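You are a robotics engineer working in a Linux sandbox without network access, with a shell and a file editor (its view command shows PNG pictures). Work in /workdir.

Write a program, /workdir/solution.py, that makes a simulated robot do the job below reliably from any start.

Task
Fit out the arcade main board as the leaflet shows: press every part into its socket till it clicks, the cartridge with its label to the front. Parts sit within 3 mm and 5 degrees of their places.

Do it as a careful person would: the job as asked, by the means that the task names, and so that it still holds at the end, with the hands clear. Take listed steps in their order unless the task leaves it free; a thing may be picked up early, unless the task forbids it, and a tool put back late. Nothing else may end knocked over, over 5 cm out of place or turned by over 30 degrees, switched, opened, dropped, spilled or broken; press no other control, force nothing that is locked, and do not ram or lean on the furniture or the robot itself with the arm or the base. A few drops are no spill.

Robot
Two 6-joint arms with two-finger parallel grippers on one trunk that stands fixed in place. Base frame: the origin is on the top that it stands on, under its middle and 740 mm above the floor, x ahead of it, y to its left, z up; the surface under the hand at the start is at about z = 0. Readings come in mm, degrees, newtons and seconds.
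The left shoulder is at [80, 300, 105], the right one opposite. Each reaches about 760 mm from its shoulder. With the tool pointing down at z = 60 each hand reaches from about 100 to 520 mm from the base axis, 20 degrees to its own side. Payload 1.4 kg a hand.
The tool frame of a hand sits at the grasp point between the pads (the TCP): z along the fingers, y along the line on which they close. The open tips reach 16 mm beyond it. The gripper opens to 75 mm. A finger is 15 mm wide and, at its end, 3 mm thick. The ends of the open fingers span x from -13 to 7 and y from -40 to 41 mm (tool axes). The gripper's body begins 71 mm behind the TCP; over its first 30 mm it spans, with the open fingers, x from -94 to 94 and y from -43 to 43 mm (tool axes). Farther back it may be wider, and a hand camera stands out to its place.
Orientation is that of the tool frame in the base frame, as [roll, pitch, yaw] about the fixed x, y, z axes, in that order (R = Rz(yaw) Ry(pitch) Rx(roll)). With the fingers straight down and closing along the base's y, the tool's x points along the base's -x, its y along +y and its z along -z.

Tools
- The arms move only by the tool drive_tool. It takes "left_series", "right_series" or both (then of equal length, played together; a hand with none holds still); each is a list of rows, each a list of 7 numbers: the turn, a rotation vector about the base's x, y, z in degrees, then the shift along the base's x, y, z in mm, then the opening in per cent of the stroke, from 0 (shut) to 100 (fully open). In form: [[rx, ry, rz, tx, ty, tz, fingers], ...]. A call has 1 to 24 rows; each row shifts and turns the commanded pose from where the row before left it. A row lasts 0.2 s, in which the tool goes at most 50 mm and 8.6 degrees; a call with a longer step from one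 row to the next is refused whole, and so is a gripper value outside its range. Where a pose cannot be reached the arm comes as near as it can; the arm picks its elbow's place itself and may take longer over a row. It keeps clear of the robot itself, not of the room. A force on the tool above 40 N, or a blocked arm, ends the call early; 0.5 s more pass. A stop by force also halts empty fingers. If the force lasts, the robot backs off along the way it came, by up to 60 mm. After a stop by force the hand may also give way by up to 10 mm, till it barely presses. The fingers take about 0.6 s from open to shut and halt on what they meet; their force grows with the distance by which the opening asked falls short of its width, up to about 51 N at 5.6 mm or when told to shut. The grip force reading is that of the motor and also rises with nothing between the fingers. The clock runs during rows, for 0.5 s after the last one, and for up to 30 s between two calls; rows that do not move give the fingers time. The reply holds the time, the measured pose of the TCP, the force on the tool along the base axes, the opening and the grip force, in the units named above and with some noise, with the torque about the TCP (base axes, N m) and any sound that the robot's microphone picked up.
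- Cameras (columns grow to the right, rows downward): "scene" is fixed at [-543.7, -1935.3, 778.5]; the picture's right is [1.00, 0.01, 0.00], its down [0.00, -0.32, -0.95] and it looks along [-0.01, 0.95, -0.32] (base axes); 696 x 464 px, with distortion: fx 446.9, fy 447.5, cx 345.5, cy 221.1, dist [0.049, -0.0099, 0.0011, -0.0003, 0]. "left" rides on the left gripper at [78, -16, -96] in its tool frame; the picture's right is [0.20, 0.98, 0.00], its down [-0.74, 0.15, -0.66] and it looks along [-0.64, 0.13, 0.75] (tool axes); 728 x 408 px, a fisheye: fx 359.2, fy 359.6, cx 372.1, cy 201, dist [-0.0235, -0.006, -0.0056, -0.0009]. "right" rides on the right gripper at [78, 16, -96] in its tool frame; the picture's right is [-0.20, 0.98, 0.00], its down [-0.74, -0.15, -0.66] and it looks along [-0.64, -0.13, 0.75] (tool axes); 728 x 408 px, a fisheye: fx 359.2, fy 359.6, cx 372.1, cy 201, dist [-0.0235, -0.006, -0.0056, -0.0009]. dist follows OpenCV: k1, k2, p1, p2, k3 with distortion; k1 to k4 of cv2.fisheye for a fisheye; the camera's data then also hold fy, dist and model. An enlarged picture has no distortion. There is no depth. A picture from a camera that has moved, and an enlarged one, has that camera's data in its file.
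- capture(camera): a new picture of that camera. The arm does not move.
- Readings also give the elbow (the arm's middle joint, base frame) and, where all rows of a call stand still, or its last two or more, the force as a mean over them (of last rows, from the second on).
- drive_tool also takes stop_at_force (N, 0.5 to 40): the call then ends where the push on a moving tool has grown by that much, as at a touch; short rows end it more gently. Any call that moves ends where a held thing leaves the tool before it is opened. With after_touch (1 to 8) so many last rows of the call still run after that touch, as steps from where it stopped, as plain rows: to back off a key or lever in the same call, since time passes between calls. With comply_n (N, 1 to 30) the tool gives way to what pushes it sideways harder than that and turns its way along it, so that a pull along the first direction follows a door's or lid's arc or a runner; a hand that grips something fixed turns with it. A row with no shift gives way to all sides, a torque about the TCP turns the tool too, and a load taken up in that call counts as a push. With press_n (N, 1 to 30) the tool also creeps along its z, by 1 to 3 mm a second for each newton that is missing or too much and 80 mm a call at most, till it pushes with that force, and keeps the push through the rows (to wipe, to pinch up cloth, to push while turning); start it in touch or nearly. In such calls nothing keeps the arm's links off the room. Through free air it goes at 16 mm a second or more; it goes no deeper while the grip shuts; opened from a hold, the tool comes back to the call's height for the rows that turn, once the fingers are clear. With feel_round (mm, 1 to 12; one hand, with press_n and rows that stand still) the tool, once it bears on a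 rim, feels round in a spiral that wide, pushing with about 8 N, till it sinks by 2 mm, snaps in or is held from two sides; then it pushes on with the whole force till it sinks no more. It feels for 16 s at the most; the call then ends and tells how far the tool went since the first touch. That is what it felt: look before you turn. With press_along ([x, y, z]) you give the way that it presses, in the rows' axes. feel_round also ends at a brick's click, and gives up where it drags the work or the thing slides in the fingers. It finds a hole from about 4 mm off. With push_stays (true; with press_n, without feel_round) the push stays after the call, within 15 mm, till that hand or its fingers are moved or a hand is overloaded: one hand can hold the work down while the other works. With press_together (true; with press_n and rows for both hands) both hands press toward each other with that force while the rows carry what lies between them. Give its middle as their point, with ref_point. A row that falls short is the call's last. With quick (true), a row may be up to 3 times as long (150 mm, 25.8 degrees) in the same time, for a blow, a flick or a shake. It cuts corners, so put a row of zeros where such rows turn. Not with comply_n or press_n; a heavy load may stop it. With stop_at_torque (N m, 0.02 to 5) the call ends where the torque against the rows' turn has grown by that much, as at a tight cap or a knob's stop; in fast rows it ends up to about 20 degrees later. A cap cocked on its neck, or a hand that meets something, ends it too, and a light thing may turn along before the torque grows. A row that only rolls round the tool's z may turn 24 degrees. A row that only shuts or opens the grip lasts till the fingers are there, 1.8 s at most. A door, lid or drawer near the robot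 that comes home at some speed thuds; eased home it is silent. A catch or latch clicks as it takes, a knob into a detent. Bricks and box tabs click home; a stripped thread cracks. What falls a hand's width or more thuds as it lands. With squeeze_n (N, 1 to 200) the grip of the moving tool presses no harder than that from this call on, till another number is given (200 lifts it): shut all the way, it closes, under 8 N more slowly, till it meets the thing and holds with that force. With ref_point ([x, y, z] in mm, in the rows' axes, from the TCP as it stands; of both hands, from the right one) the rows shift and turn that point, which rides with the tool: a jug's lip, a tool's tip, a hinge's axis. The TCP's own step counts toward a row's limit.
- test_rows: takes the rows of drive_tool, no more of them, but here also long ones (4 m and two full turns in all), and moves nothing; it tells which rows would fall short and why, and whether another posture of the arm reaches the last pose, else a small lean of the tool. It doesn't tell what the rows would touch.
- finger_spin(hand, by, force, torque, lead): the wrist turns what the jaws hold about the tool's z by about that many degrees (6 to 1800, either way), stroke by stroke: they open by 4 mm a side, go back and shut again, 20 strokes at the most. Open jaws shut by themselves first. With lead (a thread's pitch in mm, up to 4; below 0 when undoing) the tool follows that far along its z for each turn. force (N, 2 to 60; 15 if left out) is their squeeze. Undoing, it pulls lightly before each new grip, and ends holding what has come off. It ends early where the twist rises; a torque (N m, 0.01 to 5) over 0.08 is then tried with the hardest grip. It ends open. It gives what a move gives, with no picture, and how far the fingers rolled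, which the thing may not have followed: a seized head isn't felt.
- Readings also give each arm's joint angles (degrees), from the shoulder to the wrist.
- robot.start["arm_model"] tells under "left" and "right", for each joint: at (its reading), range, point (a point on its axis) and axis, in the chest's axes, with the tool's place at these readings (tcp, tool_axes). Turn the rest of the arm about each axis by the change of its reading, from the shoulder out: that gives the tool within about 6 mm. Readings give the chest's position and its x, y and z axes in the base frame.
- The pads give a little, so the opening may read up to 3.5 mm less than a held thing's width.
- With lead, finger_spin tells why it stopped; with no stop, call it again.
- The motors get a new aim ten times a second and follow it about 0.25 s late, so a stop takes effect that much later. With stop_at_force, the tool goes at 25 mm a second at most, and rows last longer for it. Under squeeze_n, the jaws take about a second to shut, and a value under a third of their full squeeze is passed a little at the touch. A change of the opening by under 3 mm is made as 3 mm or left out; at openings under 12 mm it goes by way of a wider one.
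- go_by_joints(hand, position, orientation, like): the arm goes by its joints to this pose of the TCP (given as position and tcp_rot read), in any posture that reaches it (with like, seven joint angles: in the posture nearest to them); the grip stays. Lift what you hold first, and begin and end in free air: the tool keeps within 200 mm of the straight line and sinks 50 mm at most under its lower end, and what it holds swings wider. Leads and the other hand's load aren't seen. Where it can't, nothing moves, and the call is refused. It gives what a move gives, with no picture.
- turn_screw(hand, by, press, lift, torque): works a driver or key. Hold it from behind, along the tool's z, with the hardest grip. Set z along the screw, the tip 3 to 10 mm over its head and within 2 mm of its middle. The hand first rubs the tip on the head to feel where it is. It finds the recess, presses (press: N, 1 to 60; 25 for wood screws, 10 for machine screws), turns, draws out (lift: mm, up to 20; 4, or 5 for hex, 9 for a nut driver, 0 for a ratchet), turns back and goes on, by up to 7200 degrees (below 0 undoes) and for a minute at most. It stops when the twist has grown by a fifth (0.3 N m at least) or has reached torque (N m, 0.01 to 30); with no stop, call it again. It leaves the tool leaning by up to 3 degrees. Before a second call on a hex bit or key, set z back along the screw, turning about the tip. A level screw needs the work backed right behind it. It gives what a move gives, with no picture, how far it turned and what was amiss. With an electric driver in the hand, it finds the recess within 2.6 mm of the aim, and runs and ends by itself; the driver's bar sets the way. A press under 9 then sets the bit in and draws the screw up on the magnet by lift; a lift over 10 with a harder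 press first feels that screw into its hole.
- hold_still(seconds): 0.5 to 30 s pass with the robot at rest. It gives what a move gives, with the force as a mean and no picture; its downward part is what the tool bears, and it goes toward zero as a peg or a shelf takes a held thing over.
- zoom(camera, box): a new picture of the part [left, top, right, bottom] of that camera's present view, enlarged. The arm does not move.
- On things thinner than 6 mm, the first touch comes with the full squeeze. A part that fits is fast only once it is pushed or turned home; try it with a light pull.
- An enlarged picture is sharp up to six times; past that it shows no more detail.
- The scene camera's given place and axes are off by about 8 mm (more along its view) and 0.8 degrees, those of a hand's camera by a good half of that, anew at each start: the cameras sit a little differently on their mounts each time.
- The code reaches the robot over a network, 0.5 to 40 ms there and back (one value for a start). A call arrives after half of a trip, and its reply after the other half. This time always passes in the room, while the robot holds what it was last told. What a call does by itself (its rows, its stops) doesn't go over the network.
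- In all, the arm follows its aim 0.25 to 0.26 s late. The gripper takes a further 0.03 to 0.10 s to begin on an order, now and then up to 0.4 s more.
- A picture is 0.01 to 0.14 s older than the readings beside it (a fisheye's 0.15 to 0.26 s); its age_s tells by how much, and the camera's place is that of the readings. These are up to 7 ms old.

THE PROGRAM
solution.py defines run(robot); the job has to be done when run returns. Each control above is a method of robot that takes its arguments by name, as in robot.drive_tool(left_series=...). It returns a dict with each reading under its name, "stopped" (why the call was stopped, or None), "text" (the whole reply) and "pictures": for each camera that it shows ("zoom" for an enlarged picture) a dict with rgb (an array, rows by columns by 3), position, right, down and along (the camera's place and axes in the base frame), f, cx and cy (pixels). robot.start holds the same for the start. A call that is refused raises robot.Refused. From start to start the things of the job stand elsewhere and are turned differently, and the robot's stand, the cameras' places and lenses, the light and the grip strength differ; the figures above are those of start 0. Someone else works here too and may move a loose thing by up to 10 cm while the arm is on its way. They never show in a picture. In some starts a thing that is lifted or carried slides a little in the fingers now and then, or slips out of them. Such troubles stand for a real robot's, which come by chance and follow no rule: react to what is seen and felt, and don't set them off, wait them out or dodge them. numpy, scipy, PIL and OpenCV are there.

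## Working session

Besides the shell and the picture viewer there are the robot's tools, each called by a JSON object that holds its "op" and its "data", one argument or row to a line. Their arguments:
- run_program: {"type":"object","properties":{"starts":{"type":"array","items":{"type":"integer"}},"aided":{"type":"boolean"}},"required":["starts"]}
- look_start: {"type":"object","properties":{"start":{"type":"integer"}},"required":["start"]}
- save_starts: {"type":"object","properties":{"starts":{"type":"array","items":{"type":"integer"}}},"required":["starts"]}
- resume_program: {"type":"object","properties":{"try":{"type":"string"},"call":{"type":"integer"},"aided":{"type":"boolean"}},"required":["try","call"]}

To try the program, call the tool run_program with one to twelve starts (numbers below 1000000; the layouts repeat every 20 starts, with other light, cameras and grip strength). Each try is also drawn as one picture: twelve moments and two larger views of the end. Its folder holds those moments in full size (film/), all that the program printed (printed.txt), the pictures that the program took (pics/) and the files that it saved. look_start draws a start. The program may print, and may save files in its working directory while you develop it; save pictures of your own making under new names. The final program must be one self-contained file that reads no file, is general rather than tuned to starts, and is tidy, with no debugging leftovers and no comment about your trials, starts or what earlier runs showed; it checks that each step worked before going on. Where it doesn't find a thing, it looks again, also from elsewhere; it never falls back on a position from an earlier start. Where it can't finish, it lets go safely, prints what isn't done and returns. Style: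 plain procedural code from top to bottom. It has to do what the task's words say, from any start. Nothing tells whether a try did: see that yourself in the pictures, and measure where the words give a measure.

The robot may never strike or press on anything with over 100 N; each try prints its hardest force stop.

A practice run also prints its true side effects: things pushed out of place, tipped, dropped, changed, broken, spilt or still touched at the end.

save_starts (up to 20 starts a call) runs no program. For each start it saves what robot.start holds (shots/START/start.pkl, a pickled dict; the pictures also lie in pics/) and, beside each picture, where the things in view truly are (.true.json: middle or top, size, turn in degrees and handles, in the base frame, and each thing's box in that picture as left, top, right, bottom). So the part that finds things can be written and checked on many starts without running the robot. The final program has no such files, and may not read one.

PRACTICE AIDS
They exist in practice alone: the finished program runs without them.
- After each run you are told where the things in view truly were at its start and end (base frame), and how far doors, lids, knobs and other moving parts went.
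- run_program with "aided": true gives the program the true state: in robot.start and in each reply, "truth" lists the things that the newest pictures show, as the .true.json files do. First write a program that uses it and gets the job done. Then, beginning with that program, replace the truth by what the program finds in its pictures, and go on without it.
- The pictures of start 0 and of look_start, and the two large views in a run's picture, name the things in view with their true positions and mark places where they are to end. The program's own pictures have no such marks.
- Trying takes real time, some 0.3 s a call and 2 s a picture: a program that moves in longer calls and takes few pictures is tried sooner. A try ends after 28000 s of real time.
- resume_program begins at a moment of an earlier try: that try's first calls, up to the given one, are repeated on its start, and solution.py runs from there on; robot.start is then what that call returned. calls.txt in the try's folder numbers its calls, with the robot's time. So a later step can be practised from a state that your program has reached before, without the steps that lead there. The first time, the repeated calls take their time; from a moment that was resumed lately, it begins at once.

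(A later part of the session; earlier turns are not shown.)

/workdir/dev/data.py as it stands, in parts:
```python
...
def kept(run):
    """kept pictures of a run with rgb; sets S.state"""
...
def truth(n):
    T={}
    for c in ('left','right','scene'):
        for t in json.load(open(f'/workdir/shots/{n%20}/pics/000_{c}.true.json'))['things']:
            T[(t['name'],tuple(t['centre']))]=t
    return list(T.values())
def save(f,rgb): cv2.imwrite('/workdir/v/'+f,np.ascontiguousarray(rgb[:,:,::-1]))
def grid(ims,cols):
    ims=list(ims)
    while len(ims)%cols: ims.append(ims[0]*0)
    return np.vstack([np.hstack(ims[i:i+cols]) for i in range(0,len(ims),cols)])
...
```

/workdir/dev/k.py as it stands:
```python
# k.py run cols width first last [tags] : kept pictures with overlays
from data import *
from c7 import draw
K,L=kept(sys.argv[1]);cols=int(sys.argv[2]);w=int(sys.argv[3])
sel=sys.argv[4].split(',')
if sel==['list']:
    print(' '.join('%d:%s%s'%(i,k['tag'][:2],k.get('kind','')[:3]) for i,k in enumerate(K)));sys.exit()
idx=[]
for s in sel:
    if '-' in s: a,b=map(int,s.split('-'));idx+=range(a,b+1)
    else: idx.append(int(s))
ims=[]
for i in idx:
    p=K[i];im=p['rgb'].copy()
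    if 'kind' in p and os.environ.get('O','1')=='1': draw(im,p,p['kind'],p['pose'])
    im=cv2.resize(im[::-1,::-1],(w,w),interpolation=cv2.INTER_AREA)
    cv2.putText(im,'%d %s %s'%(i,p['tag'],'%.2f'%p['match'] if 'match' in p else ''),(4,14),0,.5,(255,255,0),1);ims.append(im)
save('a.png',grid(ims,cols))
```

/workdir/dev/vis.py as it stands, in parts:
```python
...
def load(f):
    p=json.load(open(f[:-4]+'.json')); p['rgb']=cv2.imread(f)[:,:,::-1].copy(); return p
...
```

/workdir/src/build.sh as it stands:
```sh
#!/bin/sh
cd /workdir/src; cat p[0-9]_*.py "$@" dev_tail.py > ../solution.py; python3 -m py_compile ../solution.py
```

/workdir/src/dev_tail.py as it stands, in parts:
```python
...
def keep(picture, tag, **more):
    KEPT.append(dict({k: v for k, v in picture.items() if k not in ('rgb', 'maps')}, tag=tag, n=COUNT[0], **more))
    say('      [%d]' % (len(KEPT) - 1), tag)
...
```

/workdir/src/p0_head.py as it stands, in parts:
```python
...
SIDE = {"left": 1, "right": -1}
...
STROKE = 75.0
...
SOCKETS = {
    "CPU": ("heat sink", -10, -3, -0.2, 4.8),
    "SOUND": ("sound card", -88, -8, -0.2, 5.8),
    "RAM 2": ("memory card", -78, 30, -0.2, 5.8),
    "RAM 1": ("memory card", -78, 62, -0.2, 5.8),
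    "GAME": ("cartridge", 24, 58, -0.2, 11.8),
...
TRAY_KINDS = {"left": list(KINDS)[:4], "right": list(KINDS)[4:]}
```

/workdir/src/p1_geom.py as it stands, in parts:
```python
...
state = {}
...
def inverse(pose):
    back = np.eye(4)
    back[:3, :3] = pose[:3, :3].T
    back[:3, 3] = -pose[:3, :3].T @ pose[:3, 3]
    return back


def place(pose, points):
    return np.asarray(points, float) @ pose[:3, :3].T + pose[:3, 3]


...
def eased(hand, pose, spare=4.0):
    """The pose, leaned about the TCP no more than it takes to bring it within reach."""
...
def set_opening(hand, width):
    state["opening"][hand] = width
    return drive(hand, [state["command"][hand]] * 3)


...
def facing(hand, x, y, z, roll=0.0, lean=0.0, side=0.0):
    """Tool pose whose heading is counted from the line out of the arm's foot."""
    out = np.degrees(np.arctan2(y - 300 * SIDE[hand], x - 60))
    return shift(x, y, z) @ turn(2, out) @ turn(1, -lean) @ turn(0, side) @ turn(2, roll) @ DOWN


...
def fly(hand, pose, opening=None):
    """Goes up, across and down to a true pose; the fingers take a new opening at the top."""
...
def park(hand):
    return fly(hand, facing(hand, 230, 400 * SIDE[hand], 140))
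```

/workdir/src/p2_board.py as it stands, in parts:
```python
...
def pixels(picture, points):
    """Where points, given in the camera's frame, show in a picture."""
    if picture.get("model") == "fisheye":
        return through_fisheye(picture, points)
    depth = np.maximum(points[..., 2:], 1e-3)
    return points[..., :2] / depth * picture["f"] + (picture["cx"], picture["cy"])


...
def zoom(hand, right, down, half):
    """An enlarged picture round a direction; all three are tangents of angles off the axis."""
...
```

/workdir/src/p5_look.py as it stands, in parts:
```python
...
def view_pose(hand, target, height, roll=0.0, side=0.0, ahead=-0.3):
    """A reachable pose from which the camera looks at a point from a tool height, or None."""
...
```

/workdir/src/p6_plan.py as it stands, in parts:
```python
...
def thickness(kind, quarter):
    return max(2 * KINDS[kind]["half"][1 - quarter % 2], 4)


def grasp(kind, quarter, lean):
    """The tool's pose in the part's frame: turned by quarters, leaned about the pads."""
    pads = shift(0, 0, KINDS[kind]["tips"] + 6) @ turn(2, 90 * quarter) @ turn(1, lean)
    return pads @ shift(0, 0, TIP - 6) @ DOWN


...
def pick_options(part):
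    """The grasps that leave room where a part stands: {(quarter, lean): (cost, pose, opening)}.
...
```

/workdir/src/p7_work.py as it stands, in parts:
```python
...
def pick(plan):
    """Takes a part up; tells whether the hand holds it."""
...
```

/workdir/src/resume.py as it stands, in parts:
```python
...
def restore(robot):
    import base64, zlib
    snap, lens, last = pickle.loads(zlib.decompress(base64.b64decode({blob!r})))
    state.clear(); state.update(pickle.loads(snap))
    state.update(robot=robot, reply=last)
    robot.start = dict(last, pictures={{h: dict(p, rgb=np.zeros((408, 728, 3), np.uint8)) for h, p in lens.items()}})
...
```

```bash
cd /workdir/runs; grep -A28 "^10 A" 024_start52/debug.txt | head -34 | cut -c1-200; echo ======54; grep -B12 -A8 "DRIVE" 024_start54/debug.txt | cut -c1-400; echo ======57;  grep -A22 "^KEYS" 024_start57/debug.txt | head -30| cut -c1-300
```

```text
10 A {'cost': 4.6875, 'opening': 17.0, 'quarter': 2.0, 'lean': 0.0} call 429
      [129] standing
    standing 0.37 [ 0.   0.   0.   0.2 -1.  -0. ] z 5.0
      [130] standing
    standing 0.35 [-0.  -0.  -0.1 -0.7 -1.5 -0. ] z 5.0
      [131] standing
    standing 0.31 [ 0.  -0.  -0.1 -0.4 -1.2 -0. ] z 5.0
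    miss [ 0.6 -0.1 -0.4]
    bad width 0.0
  FAILED 10 A
tray 0.86 [ 256.5 -243.5] -90
      [132] tray
      [133] tray
      [134] tray
  found dongle []
  found plug []
  found relay []
  found knob []
  found orange fuse []
  found red fuse [([279.0, -218.0, 4.0], 81, np.float64(0.29))]
10 A {'cost': 1000.0} call 451
  FAILED 10 A
tray 0.85 [ 256.5 -243.5] -90
      [135] tray
      [136] tray
      [137] tray
  found dongle []
  found plug []
  found relay []
  found knob []
  found orange fuse []
  found red fuse [([279.0, -218.0, 5.0], 172, np.float64(0.3))]
10 A {'cost': 1000.0} call 462
  FAILED 10 A
======54
      [49] held
    held 0.71 [-0.1 -0.1 -0.  -0.   0.   0. ] 0.71 [-0.1  0.  -0.  -0.   0.1  0.3]  11.2
      [50] board
      [51] held
    held 0.73 [ 0.1 -0.  -0.   0.  -0.1  0. ] 0.73 [ 0.1 -0.1  0.  -0.1 -0.1 -0.1]  11.2
      [52] board
    hover [-0.2  0.1 -1.6]
    down [-0.4 -0.  10.7] [-3.2, 2.9, -1.2]
    push 6 [-0.9 -1.1  7.4] of 12.0 [0.9, -0.7, 4.7]
    push 12 [-1.9 -2.   2.9] of 12.0 [0.3, -1.0, 11.7]
    push 17 [-3.4 -2.6  0.5] of 12.0 [2.2, -2.0, 17.4]
       heard: snap
   DRIVE ["left joints allow a turn about the tool's z of: [80.0, -150.0]", 'heard: snap', 'stops so far: 1, the hardest at 40 N', 'stopped in row 4 (left hand): the force on the tool passed its limit at 40 N (the readings are from after the stop); the commanded pose is now the measured one']
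    rest [-0.2 -1.5  0.4] attempt 0 CLICK
USB {'cost': 0.0, 'opening': 19.0, 'quarter': 0.0, 'lean': 0.0} call 199
      [53] standing
    standing 0.61 [-0.  -0.  -0.1 -0.2  0.5 -0. ] z 5.0
      [54] standing
    standing 0.65 [-0.  -0.   0.1 -0.1  0.1  0. ] z 5.0
      [55] standing
    standing 0.64 [-0.   0.1 -0.   0.4  0.9 -0. ] z 5.0
======57
KEYS {'cost': 0.7735558784017734, 'opening': 25.0, 'quarter': 0.0, 'lean': 0.0} call 248
      [73] standing
    standing 0.79 [-0.1  0.  -0.2  1.1  0.  -0. ] z 5.0
      [74] standing
    standing 0.14 [-0.   0.  -0.   1.9 -2.3  0. ] z 5.0
  FAILED KEYS
tray 0.91 [ 298.5 -299. ] -90
      [75] tray
      [76] tray
      [77] tray
  found dongle []
  found plug [([352.0, -252.0, 6.0], 89, np.float64(0.7)), ([315.0, -350.0, 1.0], 17, np.float64(0.44))]
  found relay [([242.0, -251.0, 6.0], 89, np.float64(0.77)), ([242.0, -299.0, 7.0], 89, np.float64(0.72)), ([242.0, -347.0, 6.0], 89, np.float64(0.71))]
  found knob [([351.0, -348.0, 4.0], -1, np.float64(0.49))]
  found orange fuse [([290.0, -251.0, 6.0], 90, np.float64(0.63))]
  found red fuse [([290.0, -299.0, 6.0], 91, np.float64(0.7))]
    plug z 5.6 skew -0.8
    relay z 6.3 skew -0.5
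    relay z 6.7 skew -0.9
    relay z 6.3 skew -1.2
    knob z 4.2 skew 89.1
    orange fuse z 5.8 skew -0.4
    red fuse z 5.9 skew 0.8
KEYS {'cost': 6.75, 'opening': 25.0, 'quarter': 2.0, 'lean': 0.0} call 266
      [78] standing
    standing 0.79 [ 0.  -0.1 -0.1 -0.4 -0.4 -0. ] z 5.0
      [79] standing
    standing 0.72 [ 0.  -0.   0.1 -0.6  1.5 -0. ] z 5.0
      [80] standing
    standing 0.75 [ 0.  -0.  -0.1  0.2 -1.  -0. ] z 4.9
```

```bash
cd /workdir/runs; grep -n -A45 "^STICK" 024_start57/debug.txt | grep -v "skew\|\] tray\|\] board\|\] held\|\] standing\|found \(dongle\|relay\|knob\|orange\|red\)" | head -60| cut -c1-400; echo; grep -B3 -A3 SLIP 024_start5[568]/debug.txt | cut -c1-200; grep -B5 -A4 DRIVE 024_start58/debug.txt | cut -c1-400
```

```text
258:STICK {'cost': 1000.0} call 293
259-  FAILED STICK
260-tray 0.9 [ 298.5 -297.5] -90
265-  found plug [([315.0, -350.0, 2.0], 15, np.float64(0.37))]
276:STICK {'cost': 1000.0} call 306
277-  FAILED STICK
278-tray 0.9 [ 298.5 -299. ] -90
283-  found plug [([315.0, -350.0, 1.0], 16, np.float64(0.49))]
295:STICK {'cost': 0.0, 'opening': 25.0, 'quarter': 2.0, 'lean': 0.0} call 317
297-    standing 0.44 [ 0.   0.   0.1 -3.4 -2.   0. ] z 5.0
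299-    standing 0.47 [0.  0.  0.2 0.3 1.6 0. ] z 5.0
301-    standing 0.43 [-0.  -0.   0.1 -0.8  0.7 -0. ] z 5.0
302-    miss [-0.2  0.4  0.4]
303-   DRIVE ["right joints allow a turn about the tool's z of: [150.0, -90.0]", 'stopped in row 13 (right hand): the held thing left the tool; the commanded pose is now the measured one']
304-    lifted [-0.1 -0.   0.5  1.9 -0.1 -0.3] [1.6, -0.3, 0.9]
305-  FAILED STICK
306-tray 0.9 [ 298.5 -299. ] -90
311-  found plug [([315.0, -345.0, 2.0], 14, np.float64(0.39))]
322:STICK {'cost': 1000.0} call 340
323-  FAILED STICK
324-tray 0.9 [ 298.5 -299. ] -90
329-  found plug [([315.0, -346.0, 1.0], 16, np.float64(0.44))]
340-K1 {'cost': 0.0, 'opening': 29.0, 'quarter': 2.0, 'lean': 0.0} call 351
342-    standing 0.81 [-0.  -0.  -0.2 -0.1  1.  -0. ] z 5.0
344-    standing 0.79 [-0.  -0.  -0.2 -0.6  0.  -0. ] z 5.0
346-    standing 0.75 [-0.  -0.  -0.1  0.1  0.5  0. ] z 5.0
347-    miss [-0.4 -0.9 -0.2]
348-    lifted [ 0.2 -0.2 -0.1  0.6  0.4 -0.2] [0.9, 0.2, 0.4]
350-    held 0.82 [ 0.2  0.1 -0.   0.3  0.5  0. ] 0.80 [ 0.1 -0.1 -0.   0.   0.5  0.2]  17.1
353-    held 0.77 [ 0.1 -0.1 -0.  -0.  -0.   0. ] 0.74 [ 0.1  2.6  0.   0.8 -0.   0. ]  17.1
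356-    held 0.72 [-0.   0.  -0.   0.   0.1 -0. ] 0.71 [-0.   2.5  0.   0.8  0.1 -0.1]  17.1
358-    hover [ 0.3 -0.2 -0.6]
359-    down [-1.   0.7  6.7] [2.6, 5.7, 2.9]
360-    push 6 [-1.4 -0.3  4.8] of 7.0 [1.6, 3.4, 5.8]
361-    push 12 [-1.  -0.3  1.8] of 7.0 [0.6, 2.2, 11.0]
362-       heard: snap
363-    push 17 [-0.8 -0.3 -3.2] of 7.0 [-0.8, 2.4, 15.5]
364-    rest [-0.8  0.4 -0.6] attempt 0 CLICK
365-K2 {'cost': 0.75, 'opening': 29.0, 'quarter': 2.0, 'lean': 0.0} call 380
367-    standing 0.83 [-0.  -0.  -0.1 -1.2  0.2  0. ] z 5.0

024_start55/debug.txt-    held 0.61 [0.  0.3 0.  0.2 0.7 0. ] 0.48 [0.1 9.2 0.  2.5 0.3 3.7]  5.5
024_start55/debug.txt-      [126] board
024_start55/debug.txt-      [127] held
024_start55/debug.txt:    held 0.53 [0.  0.1 0.  0.1 0.1 0. ] 0.61 [0.  4.7 0.  1.3 0.2 0.1] SLIP 5.5
024_start55/debug.txt-      [128] board
024_start55/debug.txt-      [129] held
024_start55/debug.txt-    held 0.65 [ 0.  -0.   0.  -0.1  0.  -0. ] 0.56 [ 0.  -0.2  0.  -0.1  0.  -0.1]  5.5
--
024_start56/debug.txt-    miss [0.7 0.4 0.1]
024_start56/debug.txt-    lifted [-0.2 -0.1 -0.  -0.6  0.  -0.7] [-0.3, 0.6, 0.1]
024_start56/debug.txt-      [146] held
024_start56/debug.txt:    held 0.54 [-0.   0.2  0.  -0.1  0.6  0. ] 0.65 [-0.1  6.9  0.   1.9  0.8  0.7] SLIP 5.3
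024_start56/debug.txt-      [147] board
024_start56/debug.txt-      [148] held
024_start56/debug.txt-    held 0.59 [-0.1 -0.2 -0.  -0.   0.  -0. ] 0.59 [-0.1 -0.6 -0.  -0.1  0.1 -0.1]  5.3
--
024_start58/debug.txt-    held 0.58 [ 0.3 -0.   0.   0.6 -0.8  0. ] 0.58 [ 0.4  1.   0.   0.5 -0.6  1.5]  3.1
024_start58/debug.txt-      [41] board
024_start58/debug.txt-      [42] held
024_start58/debug.txt:    held 0.54 [-0.2 -0.2  0.2  0.7 -0.3  0. ] 0.63 [-0.1 -0.4 -0.   0.1  0.3  5.1] SLIP 3.1
024_start58/debug.txt-      [43] board
024_start58/debug.txt-      [44] held
024_start58/debug.txt-    held 0.63 [-0.1 -0.1 -0.1  0.1  0.1  0. ] 0.63 [-0.1 -0.2 -0.1 -0.   0.1  0.3]  3.1
--
024_start58/debug.txt-    held 0.58 [ 0.1  0.8 -0.   0.  -0.2  0. ] 0.60 [ 0.1  1.4 -0.   0.3 -0.2 -0.1]  17.1
024_start58/debug.txt-      [112] board
024_start58/debug.txt-      [113] held
024_start58/debug.txt:    held 0.52 [ 0.1  0.5 -0.   0.2 -0.   0. ] 0.60 [ 0.1  2.1 -0.   0.4 -0.1  1.1] SLIP 17.1
024_start58/debug.txt-      [114] board
024_start58/debug.txt-    hover [ 0.7 -0.4 -0.1]
024_start58/debug.txt-    down [ 0.7 -0.1  6.7] [-1.8, -0.8, 0.9]
    rest [ 0.8 -0.8  1. ] attempt 0 CLICK
   board grip 15 left
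      [149] board
      [150] board
      [151] board
   DRIVE ["left joints allow a turn about the tool's z of: [170.0, -70.0]", 'stops so far: 1', 'stopped in row 4 (left hand): the arm was blocked; the commanded pose is now the measured one']
    slide 0.50 [ 5.4 -0.7  0. ] [12.4 -1.8  0. ] 0.04 [  0.1   0.    1.3 -55.9   7.6  -0.1] 45.3
      [152] board
RETURN [376. -47.] [311. -48.] -100 [-63.   1.]
   board grip 15 left
```

```bash
cd /workdir/dev; grep -n "found red\|found orange\|standing" ../runs/024_start52/debug.txt | head -4; python3 - <<'E'
from data import *
K,L=kept('024_start52')
a=[k['rgb'][::-1,::-1] for k in K if k['tag']=='tray'][:1]+[K[i]['rgb'][::-1,::-1] for i in (129,131,132)]
K,L=kept('024_start57')
b=[K[i]['rgb'][::-1,::-1] for i in (73,74,75,76)]
save('a.png',grid([cv2.resize(x,(480,480),interpolation=cv2.INTER_AREA) for x in a+b],4))
E
```

```text
11:  found orange fuse [([244.0, -197.0, 5.0], 90, np.float64(0.63))]
12:  found red fuse [([272.0, -215.0, 6.0], 80, np.float64(0.64))]
37:      [6] standing
38:    standing 0.77 [ 0.  -0.  -0.2 -0.7 -0.2 -0.1] z 4.9
```

View /workdir/v/a.png

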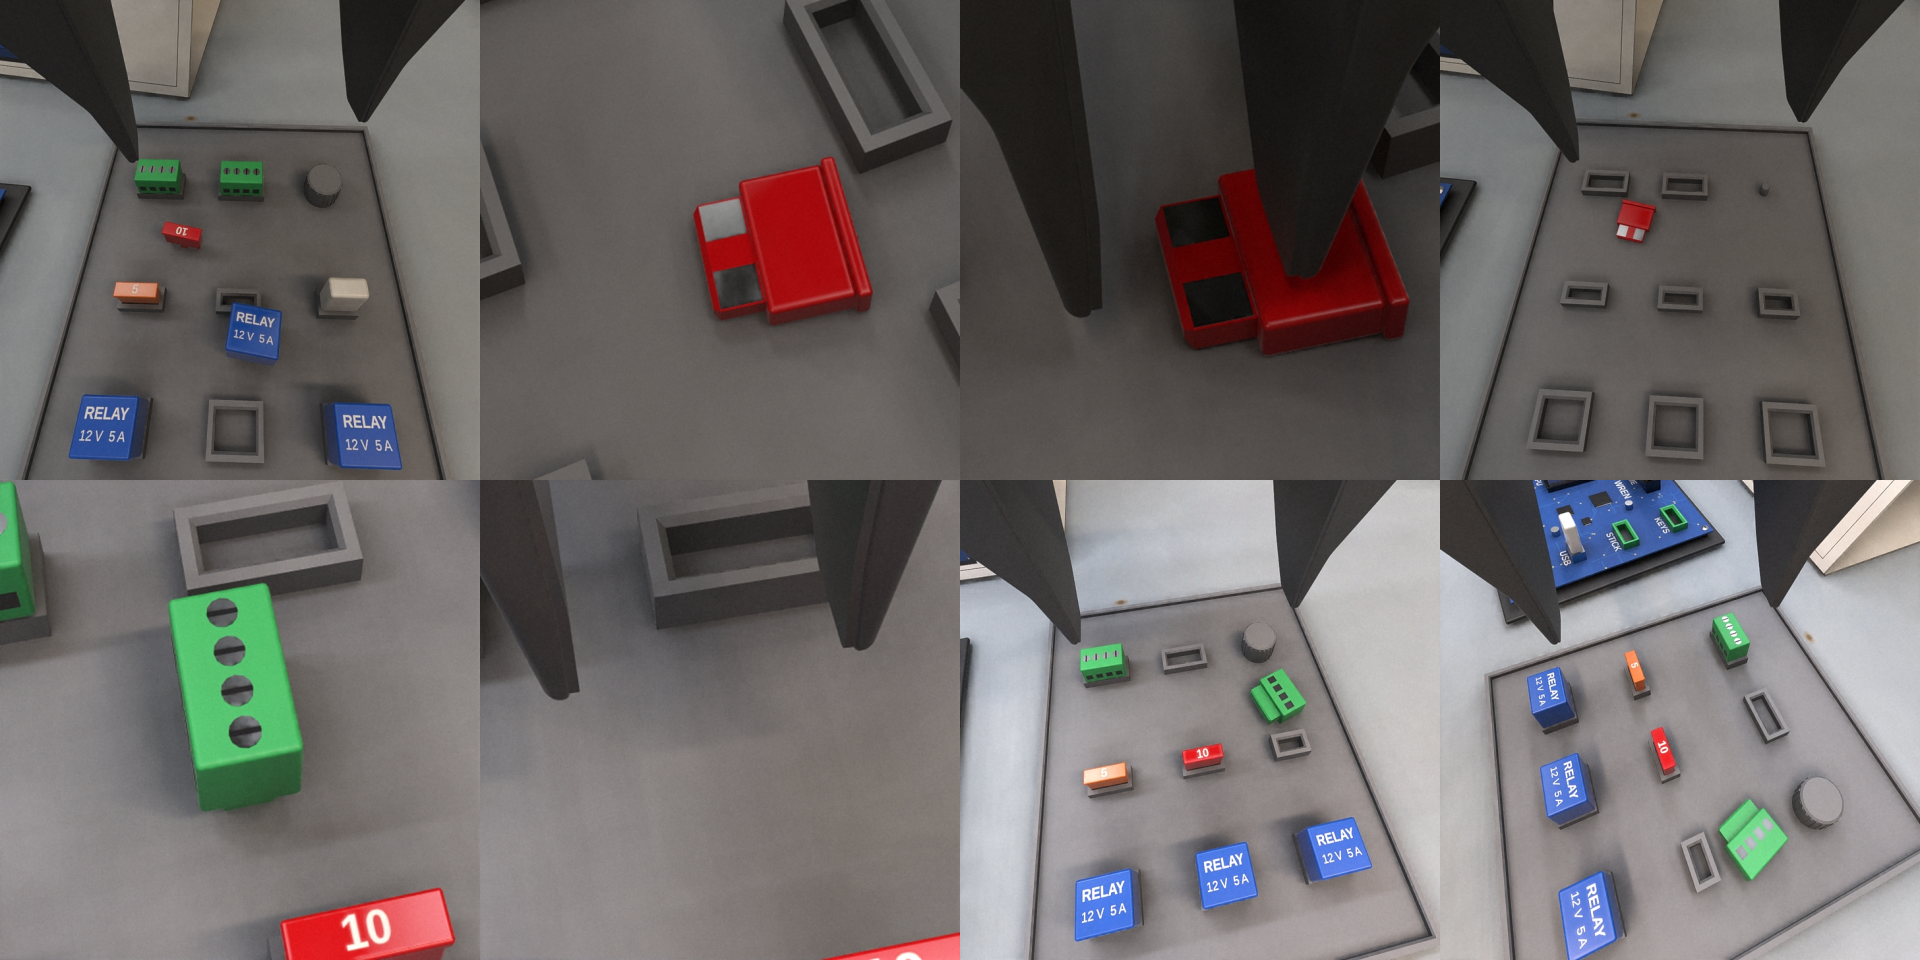

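```bash
cd /workdir/dev; python3 - <<'E'
from data import *
K,L=kept('024_start52')
P=np.array([(272,-215,10.)]);ims=[]
for i,k in enumerate(K):
    if k['hand']!='right': continue
    s=S.place(S.inverse(k['camera']),P);u,v=S.pixels(k,s)[0]
    if s[0,2]>20 and 0<u<728 and 0<v<728 and i<130:
        r=int(22*k['f']/s[0,2]);im=cv2.getRectSubPix(k['rgb'],(2*r,2*r),(float(u),float(v)))[::-1,::-1]
        im=cv2.resize(im,(150,150),interpolation=cv2.INTER_AREA);cv2.putText(im,'%d %s %s'%(i,k['tag'][:2],k.get('kind','')[:4]),(2,12),0,.45,(255,255,0),1);ims.append(im)
save('a.png',grid(ims[:30],10))
E
grep -n "lifted\|^[A-Z0-9].*cost" ../runs/024_start52/debug.txt | tail -19 | cut -c1-110
python3 - <<'E'
from data import *
import collections,re
D=collections.defaultdict(list)
for f in sorted(glob.glob('/workdir/runs/02[34]_*/log.pkl')):
    L=pickle.load(open(f,'rb'))
    for k in L['kept']:
        if k['tag'] in('standing','held'): D[k['kind'],k['tag'] if k['tag']=='held' else 'high' if np.linalg.norm((k['tool']-k['pose'])[:3,3])>85 else 'low'].append(k['match'])
for k in sorted(D): print(k,len(D[k]),np.sort(D[k])[:5].round(2),np.median(D[k]).round(2))
E
```

```text
174:    lifted [-0.  -0.1 -0.3 -0.4  0.6  0.1] [-1.6, -1.0, -0.5]
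191:KEYS {'cost': 6.75, 'opening': 25.0, 'quarter': 2.0, 'lean': 0.0} call 229
199:    lifted [ 0.1 -0.1  0.1 -0.2  0.4 -0.5] [-1.2, -0.4, -1.3]
216:STICK {'cost': 0.0, 'opening': 25.0, 'quarter': 2.0, 'lean': 0.0} call 256
224:    lifted [-0.  -0.1 -0.1  0.   0.3  0.4] [-3.1, -2.0, -1.5]
245:K1 {'cost': 9.176, 'opening': 29.0, 'quarter': 2.0, 'lean': -10.0} call 287
253:    lifted [-0.  -0.2 -0.1 -0.5 -0.7 -1. ] [-0.9, 0.3, -1.0]
270:K2 {'cost': 0.75, 'opening': 29.0, 'quarter': 2.0, 'lean': 0.0} call 315
278:    lifted [ 0.3 -0.2  0.1  0.3 -0.2 -0.3] [-0.4, 0.1, -0.1]
295:K3 {'cost': 0.75, 'opening': 29.0, 'quarter': 2.0, 'lean': 0.0} call 343
303:    lifted [ 0.1 -0.3 -0.   1.1  0.7 -0.4] [-0.6, 0.4, -0.1]
322:VOL {'cost': 0.0, 'opening': 31.0, 'quarter': 2.0, 'lean': 0.0} call 374
330:    lifted [-0.1 -0.2 -0.1 -0.7  0.1 -0.6] [-0.3, 0.4, 0.2]
347:5 A {'cost': 2.9999999999999947, 'opening': 17.0, 'quarter': 2.0, 'lean': 0.0} call 403
355:    lifted [-0.1  0.1  0.2  0.3  0.9 -0.3] [0.0, 0.5, 0.1]
372:10 A {'cost': 4.6875, 'opening': 17.0, 'quarter': 2.0, 'lean': 0.0} call 429
392:10 A {'cost': 1000.0} call 451
404:10 A {'cost': 1000.0} call 462
416:10 A {'cost': 1000.0} call 473
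('cartridge', 'held') 42 [0.61 0.62 0.63 0.63 0.64] 0.7
('cartridge', 'high') 28 [0.62 0.64 0.64 0.65 0.65] 0.67
('cartridge', 'low') 14 [0.58 0.63 0.63 0.64 0.65] 0.67
('dongle', 'held') 42 [0.3  0.3  0.31 0.33 0.34] 0.55
('dongle', 'high') 16 [0.48 0.51 0.51 0.52 0.52] 0.57
('dongle', 'low') 33 [0.26 0.28 0.3  0.32 0.33] 0.57
('heat sink', 'held') 42 [0.27 0.28 0.31 0.31 0.32] 0.59
('heat sink', 'high') 14 [0.54 0.55 0.56 0.58 0.6 ] 0.72
('heat sink', 'low') 28 [0.37 0.38 0.4  0.4  0.41] 0.59
('knob', 'held') 43 [0.47 0.48 0.49 0.49 0.5 ] 0.58
('knob', 'high') 15 [0.4  0.43 0.44 0.45 0.45] 0.47
('knob', 'low') 30 [0.43 0.43 0.44 0.45 0.46] 0.54
('memory card', 'held') 86 [0.47 0.5  0.51 0.52 0.52] 0.65
('memory card', 'high') 28 [0.52 0.54 0.56 0.56 0.56] 0.65
('memory card', 'low') 56 [0.46 0.49 0.49 0.49 0.49] 0.57
('orange fuse', 'held') 40 [0.48 0.49 0.5  0.5  0.5 ] 0.54
('orange fuse', 'high') 13 [0.59 0.64 0.66 0.69 0.71] 0.72
('orange fuse', 'low') 28 [0.52 0.53 0.56 0.57 0.57] 0.67
('plug', 'held') 81 [0.53 0.53 0.57 0.57 0.58] 0.64
('plug', 'high') 29 [0.44 0.7  0.7  0.7  0.71] 0.74
('plug', 'low') 58 [0.14 0.43 0.47 0.56 0.64] 0.68
('red fuse', 'held') 40 [0.49 0.49 0.5  0.51 0.52] 0.56
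('red fuse', 'high') 14 [0.37 0.63 0.68 0.68 0.69] 0.71
('red fuse', 'low') 29 [0.31 0.35 0.57 0.61 0.62] 0.68
('relay', 'held') 304 [0.49 0.5  0.53 0.53 0.53] 0.66
('relay', 'high') 49 [0.6  0.73 0.73 0.73 0.74] 0.77
('relay', 'low') 102 [0.5  0.52 0.56 0.63 0.66] 0.73
('sound card', 'held') 39 [0.63 0.64 0.66 0.66 0.67] 0.72
('sound card', 'high') 13 [0.73 0.74 0.74 0.74 0.75] 0.76
('sound card', 'low') 26 [0.63 0.64 0.65 0.66 0.67] 0.72
```

View /workdir/v/a.png

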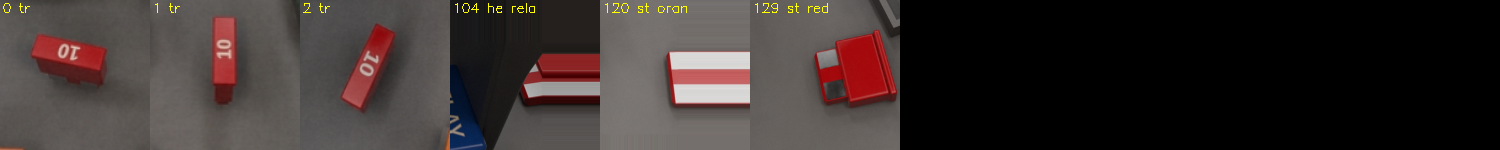

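```bash
cd /workdir/dev; python3 - <<'E'
from data import *
fs=sorted(glob.glob('/workdir/runs/024_start52/film/*.png'));print([f.split('/')[-1] for f in fs], cv2.imread(fs[0]).shape)
L=pickle.load(open('/workdir/runs/024_start52/log.pkl','rb'))
print({n:[r['clock'] for _,_,r in L['log'][c:c+3] if 'clock' in r][:1] for n,(c,_) in L['states'].items()})
ims=[]
for run in sorted(glob.glob('/workdir/runs/02[34]_*')):
    L=pickle.load(open(run+'/log.pkl','rb'))
    m=[(round(k['match'],2),i) for i,k in enumerate(L['kept']) if k.get('kind')=='heat sink']
    if min(m)[0]<0.4: print(run[-11:],m)
save('b.png',grid([cv2.imread(f)[:,:,::-1] for f in fs[6:10]],2))
E
```

```text
['00_0s.png', '01_34s.png', '02_84s.png', '03_114s.png', '04_150s.png', '05_242s.png', '06_304s.png', '07_427s.png', '08_531s.png', '09_656s.png', '10_901s.png', '11_962s.png'] (400, 640, 3)
{'CPU': [177.2], 'SOUND': [229.7], 'RAM 2': [272.0], 'RAM 1': [317.0], 'GAME': [364.9], 'USB': [427.4], 'KEYS': [480.9], 'STICK': [527.1], 'K1': [577.4], 'K2': [630.0], 'K3': [679.3], 'VOL': [733.3], '5 A': [793.6], '10 A': [834.9]}
023_start49 [(np.float64(0.56), 10), (np.float64(0.42), 11), (np.float64(0.4), 12), (np.float64(0.36), 13), (np.float64(0.28), 15), (np.float64(0.32), 17)]
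024_start54 [(np.float64(0.58), 6), (np.float64(0.43), 7), (np.float64(0.38), 8), (np.float64(0.32), 9), (np.float64(0.32), 11), (np.float64(0.37), 13)]
024_start55 [(np.float64(0.6), 10), (np.float64(0.44), 11), (np.float64(0.41), 12), (np.float64(0.35), 13), (np.float64(0.35), 15), (np.float64(0.39), 17)]
024_start56 [(np.float64(0.54), 10), (np.float64(0.44), 11), (np.float64(0.37), 12), (np.float64(0.31), 13), (np.float64(0.27), 15), (np.float64(0.31), 17)]
024_start57 [(np.float64(0.55), 6), (np.float64(0.46), 7), (np.float64(0.4), 8), (np.float64(0.33), 9), (np.float64(0.33), 11), (np.float64(0.41), 13)]
```

View /workdir/v/b.png

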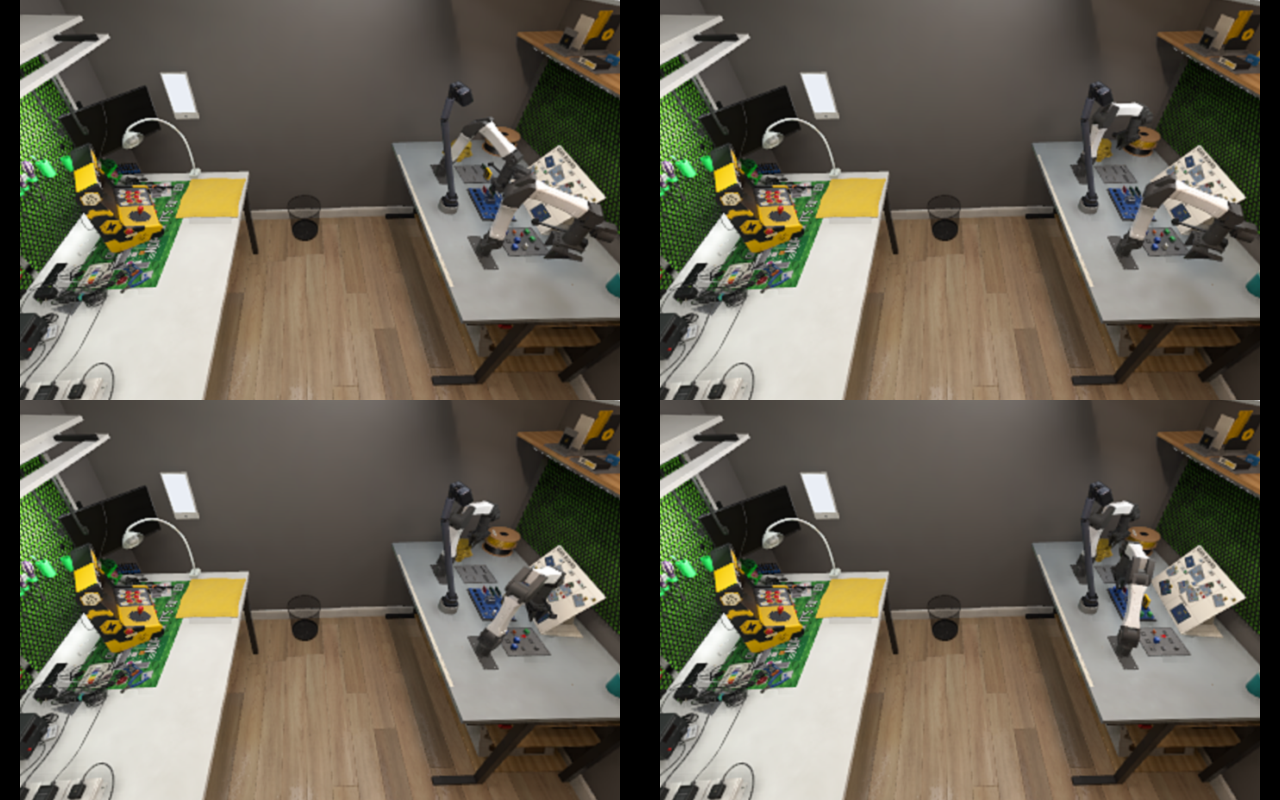

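```bash
cd /workdir/dev; python3 k.py 024_start56 3 480 12,13,15; python3 - <<'E'
from data import *
names=set()
for n in range(20):
    T=truth(n);names|={t['name'] for t in T}
    b=[t for t in T if 'board' in t['name']][0]
    print(n,b['centre'][:2],b['yaw'],[(t['name'],t['centre'],t.get('size'),t.get('yaw')) for t in T if 'leaf' in t['name'] or 'stand' in t['name']],[(t['name'],t['tilt']) for t in T if t.get('tilt')])
print(names,b)
E
```

```text
0 [408.0, -53.0] -89.0 [] []
1 [371.0, -35.0] 104.0 [] []
2 [253.0, 24.0] -72.0 [] []
3 [227.0, -15.0] -168.0 [] []
4 [300.0, -153.0] -178.0 [] [('sound card', 2)]
5 [321.0, 38.0] -89.0 [] []
6 [376.0, -30.0] 83.0 [] []
7 [317.0, 34.0] -3.0 [] []
8 [329.0, 20.0] 78.0 [] [('red fuse', 10)]
9 [372.0, 23.0] 106.0 [] []
10 [255.0, -25.0] -76.0 [] [('orange fuse', 87)]
11 [362.0, -1.0] -86.0 [] []
12 [240.0, 17.0] -94.0 [] []
13 [401.0, -41.0] -102.0 [] []
14 [352.0, -16.0] -78.0 [] []
15 [329.0, 14.0] 172.0 [] []
16 [389.0, -42.0] 105.0 [] []
17 [312.0, -39.0] -84.0 [] []
18 [378.0, -51.0] -99.0 [] []
19 [333.0, -34.0] 21.0 [] []
{'large heat sink', 'terminal plug', 'sound card', 'yellow t-shirt', 'component tray', 'wireless dongle', 'card tray', 'orange fuse', 'arcade main board', 'red fuse', 'blue relay', 'game cartridge', 'memory card', 'volume knob'} {'name': 'arcade main board', 'centre': [333.0, -34.0, 16.0], 'size': [256.0, 176.0, 32.0], 'yaw': 21.0, 'tilt': 0, 'foot_top_z': [0.0, 33.0], 'box': [517, 164, 577, 210]}
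```

View /workdir/v/a.png

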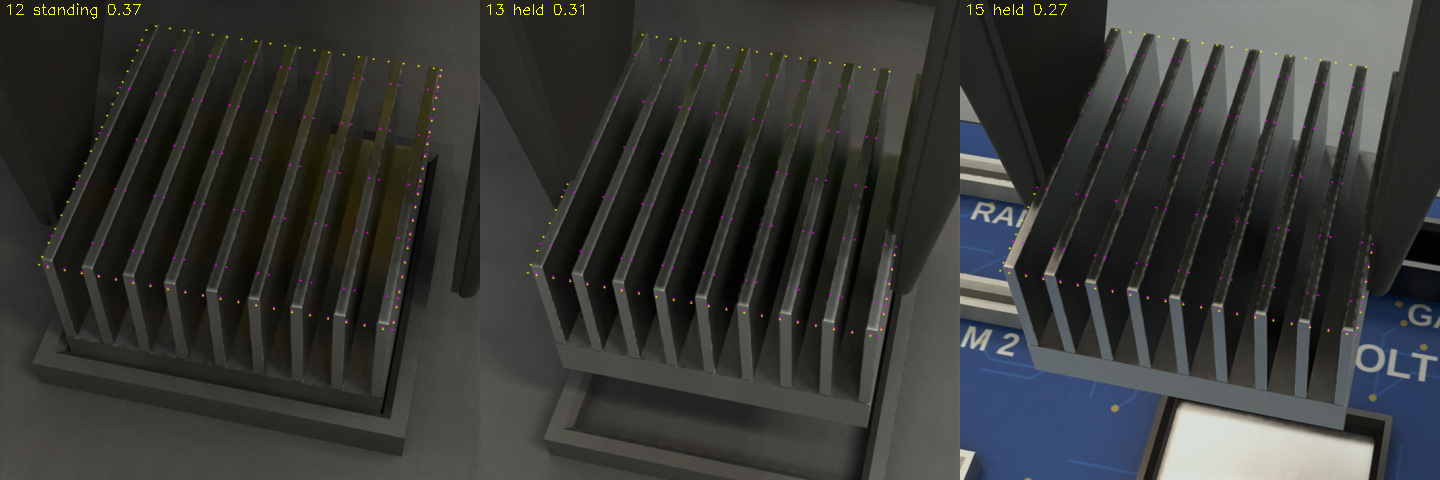

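```bash
cd /workdir/src; cat > t_scatter.py <<'E'


def test(robot):
    restore(robot)
    rng = np.random.default_rng(SEED)
    for hand in ("right", "left"):
        tray = state["trays"][hand]
        names = [n for n in SOCKETS if SOCKETS[n][0] in TRAY_KINDS[hand]]
        spots = [(-20, 115), (45, 120), (-75, 110), (20, 25), (-30, -25), (25, -25), (-30, 25), (-85, -20), (20, 72)]
        if hand == "left": spots = [(-70, -125), (0, -125), (70, -125), (-100, 20), (0, 0)]
        for name, (dx, dy) in zip(rng.permutation(names), spots):
            for part in state["parts"]: part.pop("options", None)
            part = [p for p in state["parts"] if p["kind"] == SOCKETS[name][0]][0]
            (q, l), (cost, pose, opening) = min(pick_options(part).items(), key=lambda o: o[1][0] + abs(o[0][1]) + 20 * (o[0][0] % 2))
            if not pick(dict(part=part, pose=pose, grip=grasp(part["kind"], q, l), opening=opening, width=thickness(part["kind"], q))):
                print("no pick", name); state["parts"] = [p for p in state["parts"] if p is not part]; continue
            fly(hand, eased(hand, facing(hand, tray[0, 3] + dx, tray[1, 3] + dy, 112, rng.uniform(-80, 80), rng.uniform(0, 15), rng.uniform(-15, 15))))
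            state["held"][hand] = None
            set_opening(hand, STROKE)
        for middle in (tray[:3, 3] + (0, 0, 10), tray[:3, 3] + (0, -90 * SIDE[hand], 10)):
            for roll in (0, 75, -75):
                pose = view_pose(hand, middle, 130, roll, 0, -0.45)
                if pose is not None and fly(hand, pose, STROKE):
                    keep(zoom(hand, 0, -0.4, 0.62), "tray", middle=middle, truth=state["robot"].log[-1][2].get("truth"))
        park(hand)
SEED = 1
E
python3 resume.py 024_start57 CPU t_scatter.py
```

```text
resume at call 60
```

{"op": "resume_program", "data": {
  "try": "runs/024_start57",
  "call": 60,
  "aided": true
}}

```text
start 57: the program ran to its end; ended at 627 s after 209 calls; force stops 0; side effects: none; picture: runs/025_start57/film.png
truly, at the start (base frame, mm): arcade main board middle [312.0, -39.0, 16.0], turned -84.0 degrees; volume knob middle [370.0, -343.0, 14.0], turned -90.0 degrees; large heat sink middle [278.0, 204.0, 17.0], turned -94.0 degrees; memory card middle [394.0, 274.0, 21.0], turned -94.0 degrees; memory card middle [338.0, 278.0, 21.0], turned -94.0 degrees; sound card middle [279.0, 288.0, 23.0], turned -94.0 degrees; blue relay middle [260.0, -247.0, 20.0], turned -90.0 degrees; blue relay middle [260.0, -295.0, 20.0], turned -90.0 degrees; blue relay middle [260.0, -343.0, 20.0], turned -90.0 degrees; red fuse middle [308.0, -295.0, 16.0], turned -90.0 degrees; orange fuse middle [308.0, -247.0, 16.0], turned -90.0 degrees; terminal plug middle [370.0, -247.0, 17.0], turned -90.0 degrees; terminal plug middle [342.0, -285.0, 17.0], turned -180.0 degrees; wireless dongle middle [308.0, -343.0, 23.0], turned -90.0 degrees; game cartridge middle [367.0, 195.0, 36.0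], turned -94.0 degrees; card tray middle [326.0, 243.0, 7.0], turned -94.0 degrees
truly, at the end (base frame, mm): arcade main board middle [312.0, -39.0, 16.0], turned -84.0 degrees; volume knob middle [240.0, -313.0, 14.0], turned -18.0 degrees; large heat sink middle [255.0, 110.0, 12.0], turned -103.0 degrees; memory card middle [326.0, 118.0, 2.0], turned -155.0 degrees; memory card middle [319.0, 229.0, 8.0], turned -59.0 degrees; sound card middle [203.0, 239.0, 2.0], turned -95.0 degrees; blue relay middle [349.0, -237.0, 14.0], turned -27.0 degrees; blue relay middle [246.0, -198.0, 14.0], turned -72.0 degrees; blue relay middle [351.0, -279.0, 20.0], turned -15.0 degrees; red fuse middle [280.0, -267.0, 8.0], turned 32.0 degrees; orange fuse middle [396.0, -184.0, 3.0], turned 124.0 degrees; terminal plug middle [302.0, -318.0, 13.0], turned -29.0 degrees; terminal plug middle [334.0, -343.0, 12.0], turned -165.0 degrees; wireless dongle middle [442.0, -162.0, 4.0], turned 8.0 degrees; game cartridge middle [420.0, 109.0, 6.0], turned -6.0 degrees; yellow t-shirt middle [299.0, 467.0, 32.0], its own corners (two of the hem, then the upper outer ends) [[295.0, 546.0, 1.0], [303.0, 474.0, 1.0], [201.0, 418.0, 1.0], [376.0, 522.0, 1.0]], the middle of its top edge [277.0, 383.0, 5.0], 20% lying open
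no pick KEYS
pecks  | slips 2 stops 0 calls 209 pics 70
```

```bash
cd /workdir/dev; python3 - <<'E'
from data import *
K,L=kept('025_start57')
V=[k for k in K if k['tag']=='tray'];print(len(V))
save('a.png',grid([cv2.resize(V[i]['rgb'][::-1,::-1],(620,620),interpolation=cv2.INTER_AREA) for i in (0,1,3,6,9,10)],3))
T={}
for k in V:
    t=k['truth']
    t=t['things'] if isinstance(t,dict) else t
    for x in t: T[x['name'],tuple(x['centre'])]=x
for x in T.values(): print({k:v for k,v in x.items() if k not in('box','size')})
E
```

```text
12
{'name': 'arcade main board', 'centre': [312.0, -39.0, 16.0], 'yaw': -84.0, 'tilt': 0, 'foot_top_z': [0.0, 33.0]}
{'name': 'volume knob', 'centre': [240.0, -313.0, 14.0], 'yaw': -18.0, 'tilt': 0, 'foot_top_z': [5.0, 23.0]}
{'name': 'large heat sink', 'centre': [278.0, 204.0, 17.0], 'yaw': -94.0, 'tilt': 0, 'foot_top_z': [5.0, 29.0]}
{'name': 'memory card', 'centre': [394.0, 274.0, 21.0], 'yaw': -94.0, 'tilt': 0, 'foot_top_z': [5.0, 36.0]}
{'name': 'memory card', 'centre': [338.0, 278.0, 21.0], 'yaw': -94.0, 'tilt': 0, 'foot_top_z': [5.0, 36.0]}
{'name': 'sound card', 'centre': [279.0, 288.0, 23.0], 'yaw': -94.0, 'tilt': 0, 'foot_top_z': [5.0, 41.0]}
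{'name': 'blue relay', 'centre': [349.0, -237.0, 14.0], 'yaw': -27.0, 'tilt': 90, 'foot_top_z': [5.0, 23.0]}
{'name': 'blue relay', 'centre': [246.0, -198.0, 14.0], 'yaw': -72.0, 'tilt': 90, 'foot_top_z': [0.0, 27.0]}
{'name': 'blue relay', 'centre': [351.0, -279.0, 20.0], 'yaw': -15.0, 'tilt': 180, 'foot_top_z': [5.0, 34.0]}
{'name': 'red fuse', 'centre': [280.0, -267.0, 8.0], 'yaw': 32.0, 'tilt': 87, 'foot_top_z': [4.0, 12.0]}
{'name': 'orange fuse', 'centre': [396.0, -184.0, 3.0], 'yaw': 124.0, 'tilt': 87, 'foot_top_z': [-1.0, 7.0]}
{'name': 'terminal plug', 'centre': [302.0, -318.0, 13.0], 'yaw': -29.0, 'tilt': 61, 'foot_top_z': [2.0, 25.0]}
{'name': 'terminal plug', 'centre': [334.0, -343.0, 12.0], 'yaw': -165.0, 'tilt': 90, 'foot_top_z': [5.0, 19.0]}
{'name': 'wireless dongle', 'centre': [442.0, -162.0, 4.0], 'yaw': 8.0, 'tilt': 90, 'foot_top_z': [0.0, 8.0]}
{'name': 'game cartridge', 'centre': [367.0, 195.0, 36.0], 'yaw': -94.0, 'tilt': 0, 'foot_top_z': [5.0, 67.0]}
{'name': 'component tray', 'centre': [321.0, -295.0, 7.0], 'yaw': -90.0, 'tilt': 0, 'foot_top_z': [0.0, 14.0]}
{'name': 'yellow t-shirt', 'centre': [299.0, 467.0, 32.0], 'corners': [[182.0, 420.0, 8.0], [255.0, 368.0, 2.0], [399.0, 538.0, 4.0], [350.0, 568.0, 4.0]], 'top_z': 111.0, 'own_corners': [[295.0, 546.0, 1.0], [303.0, 474.0, 1.0], [201.0, 418.0, 1.0], [376.0, 522.0, 1.0]], 'lies_open': 0.2, 'neck': [277.0, 383.0, 5.0]}
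{'name': 'large heat sink', 'centre': [255.0, 110.0, 12.0], 'yaw': -103.0, 'tilt': 0, 'foot_top_z': [0.0, 24.0]}
{'name': 'memory card', 'centre': [326.0, 118.0, 2.0], 'yaw': -155.0, 'tilt': 90, 'foot_top_z': [0.0, 4.0]}
{'name': 'memory card', 'centre': [319.0, 229.0, 8.0], 'yaw': -59.0, 'tilt': 80, 'foot_top_z': [4.0, 13.0]}
{'name': 'sound card', 'centre': [203.0, 239.0, 2.0], 'yaw': -95.0, 'tilt': 90, 'foot_top_z': [0.0, 4.0]}
{'name': 'game cartridge', 'centre': [420.0, 109.0, 6.0], 'yaw': -6.0, 'tilt': 90, 'foot_top_z': [0.0, 12.0]}
{'name': 'card tray', 'centre': [326.0, 243.0, 7.0], 'yaw': -94.0, 'tilt': 0, 'foot_top_z': [0.0, 14.0]}
```

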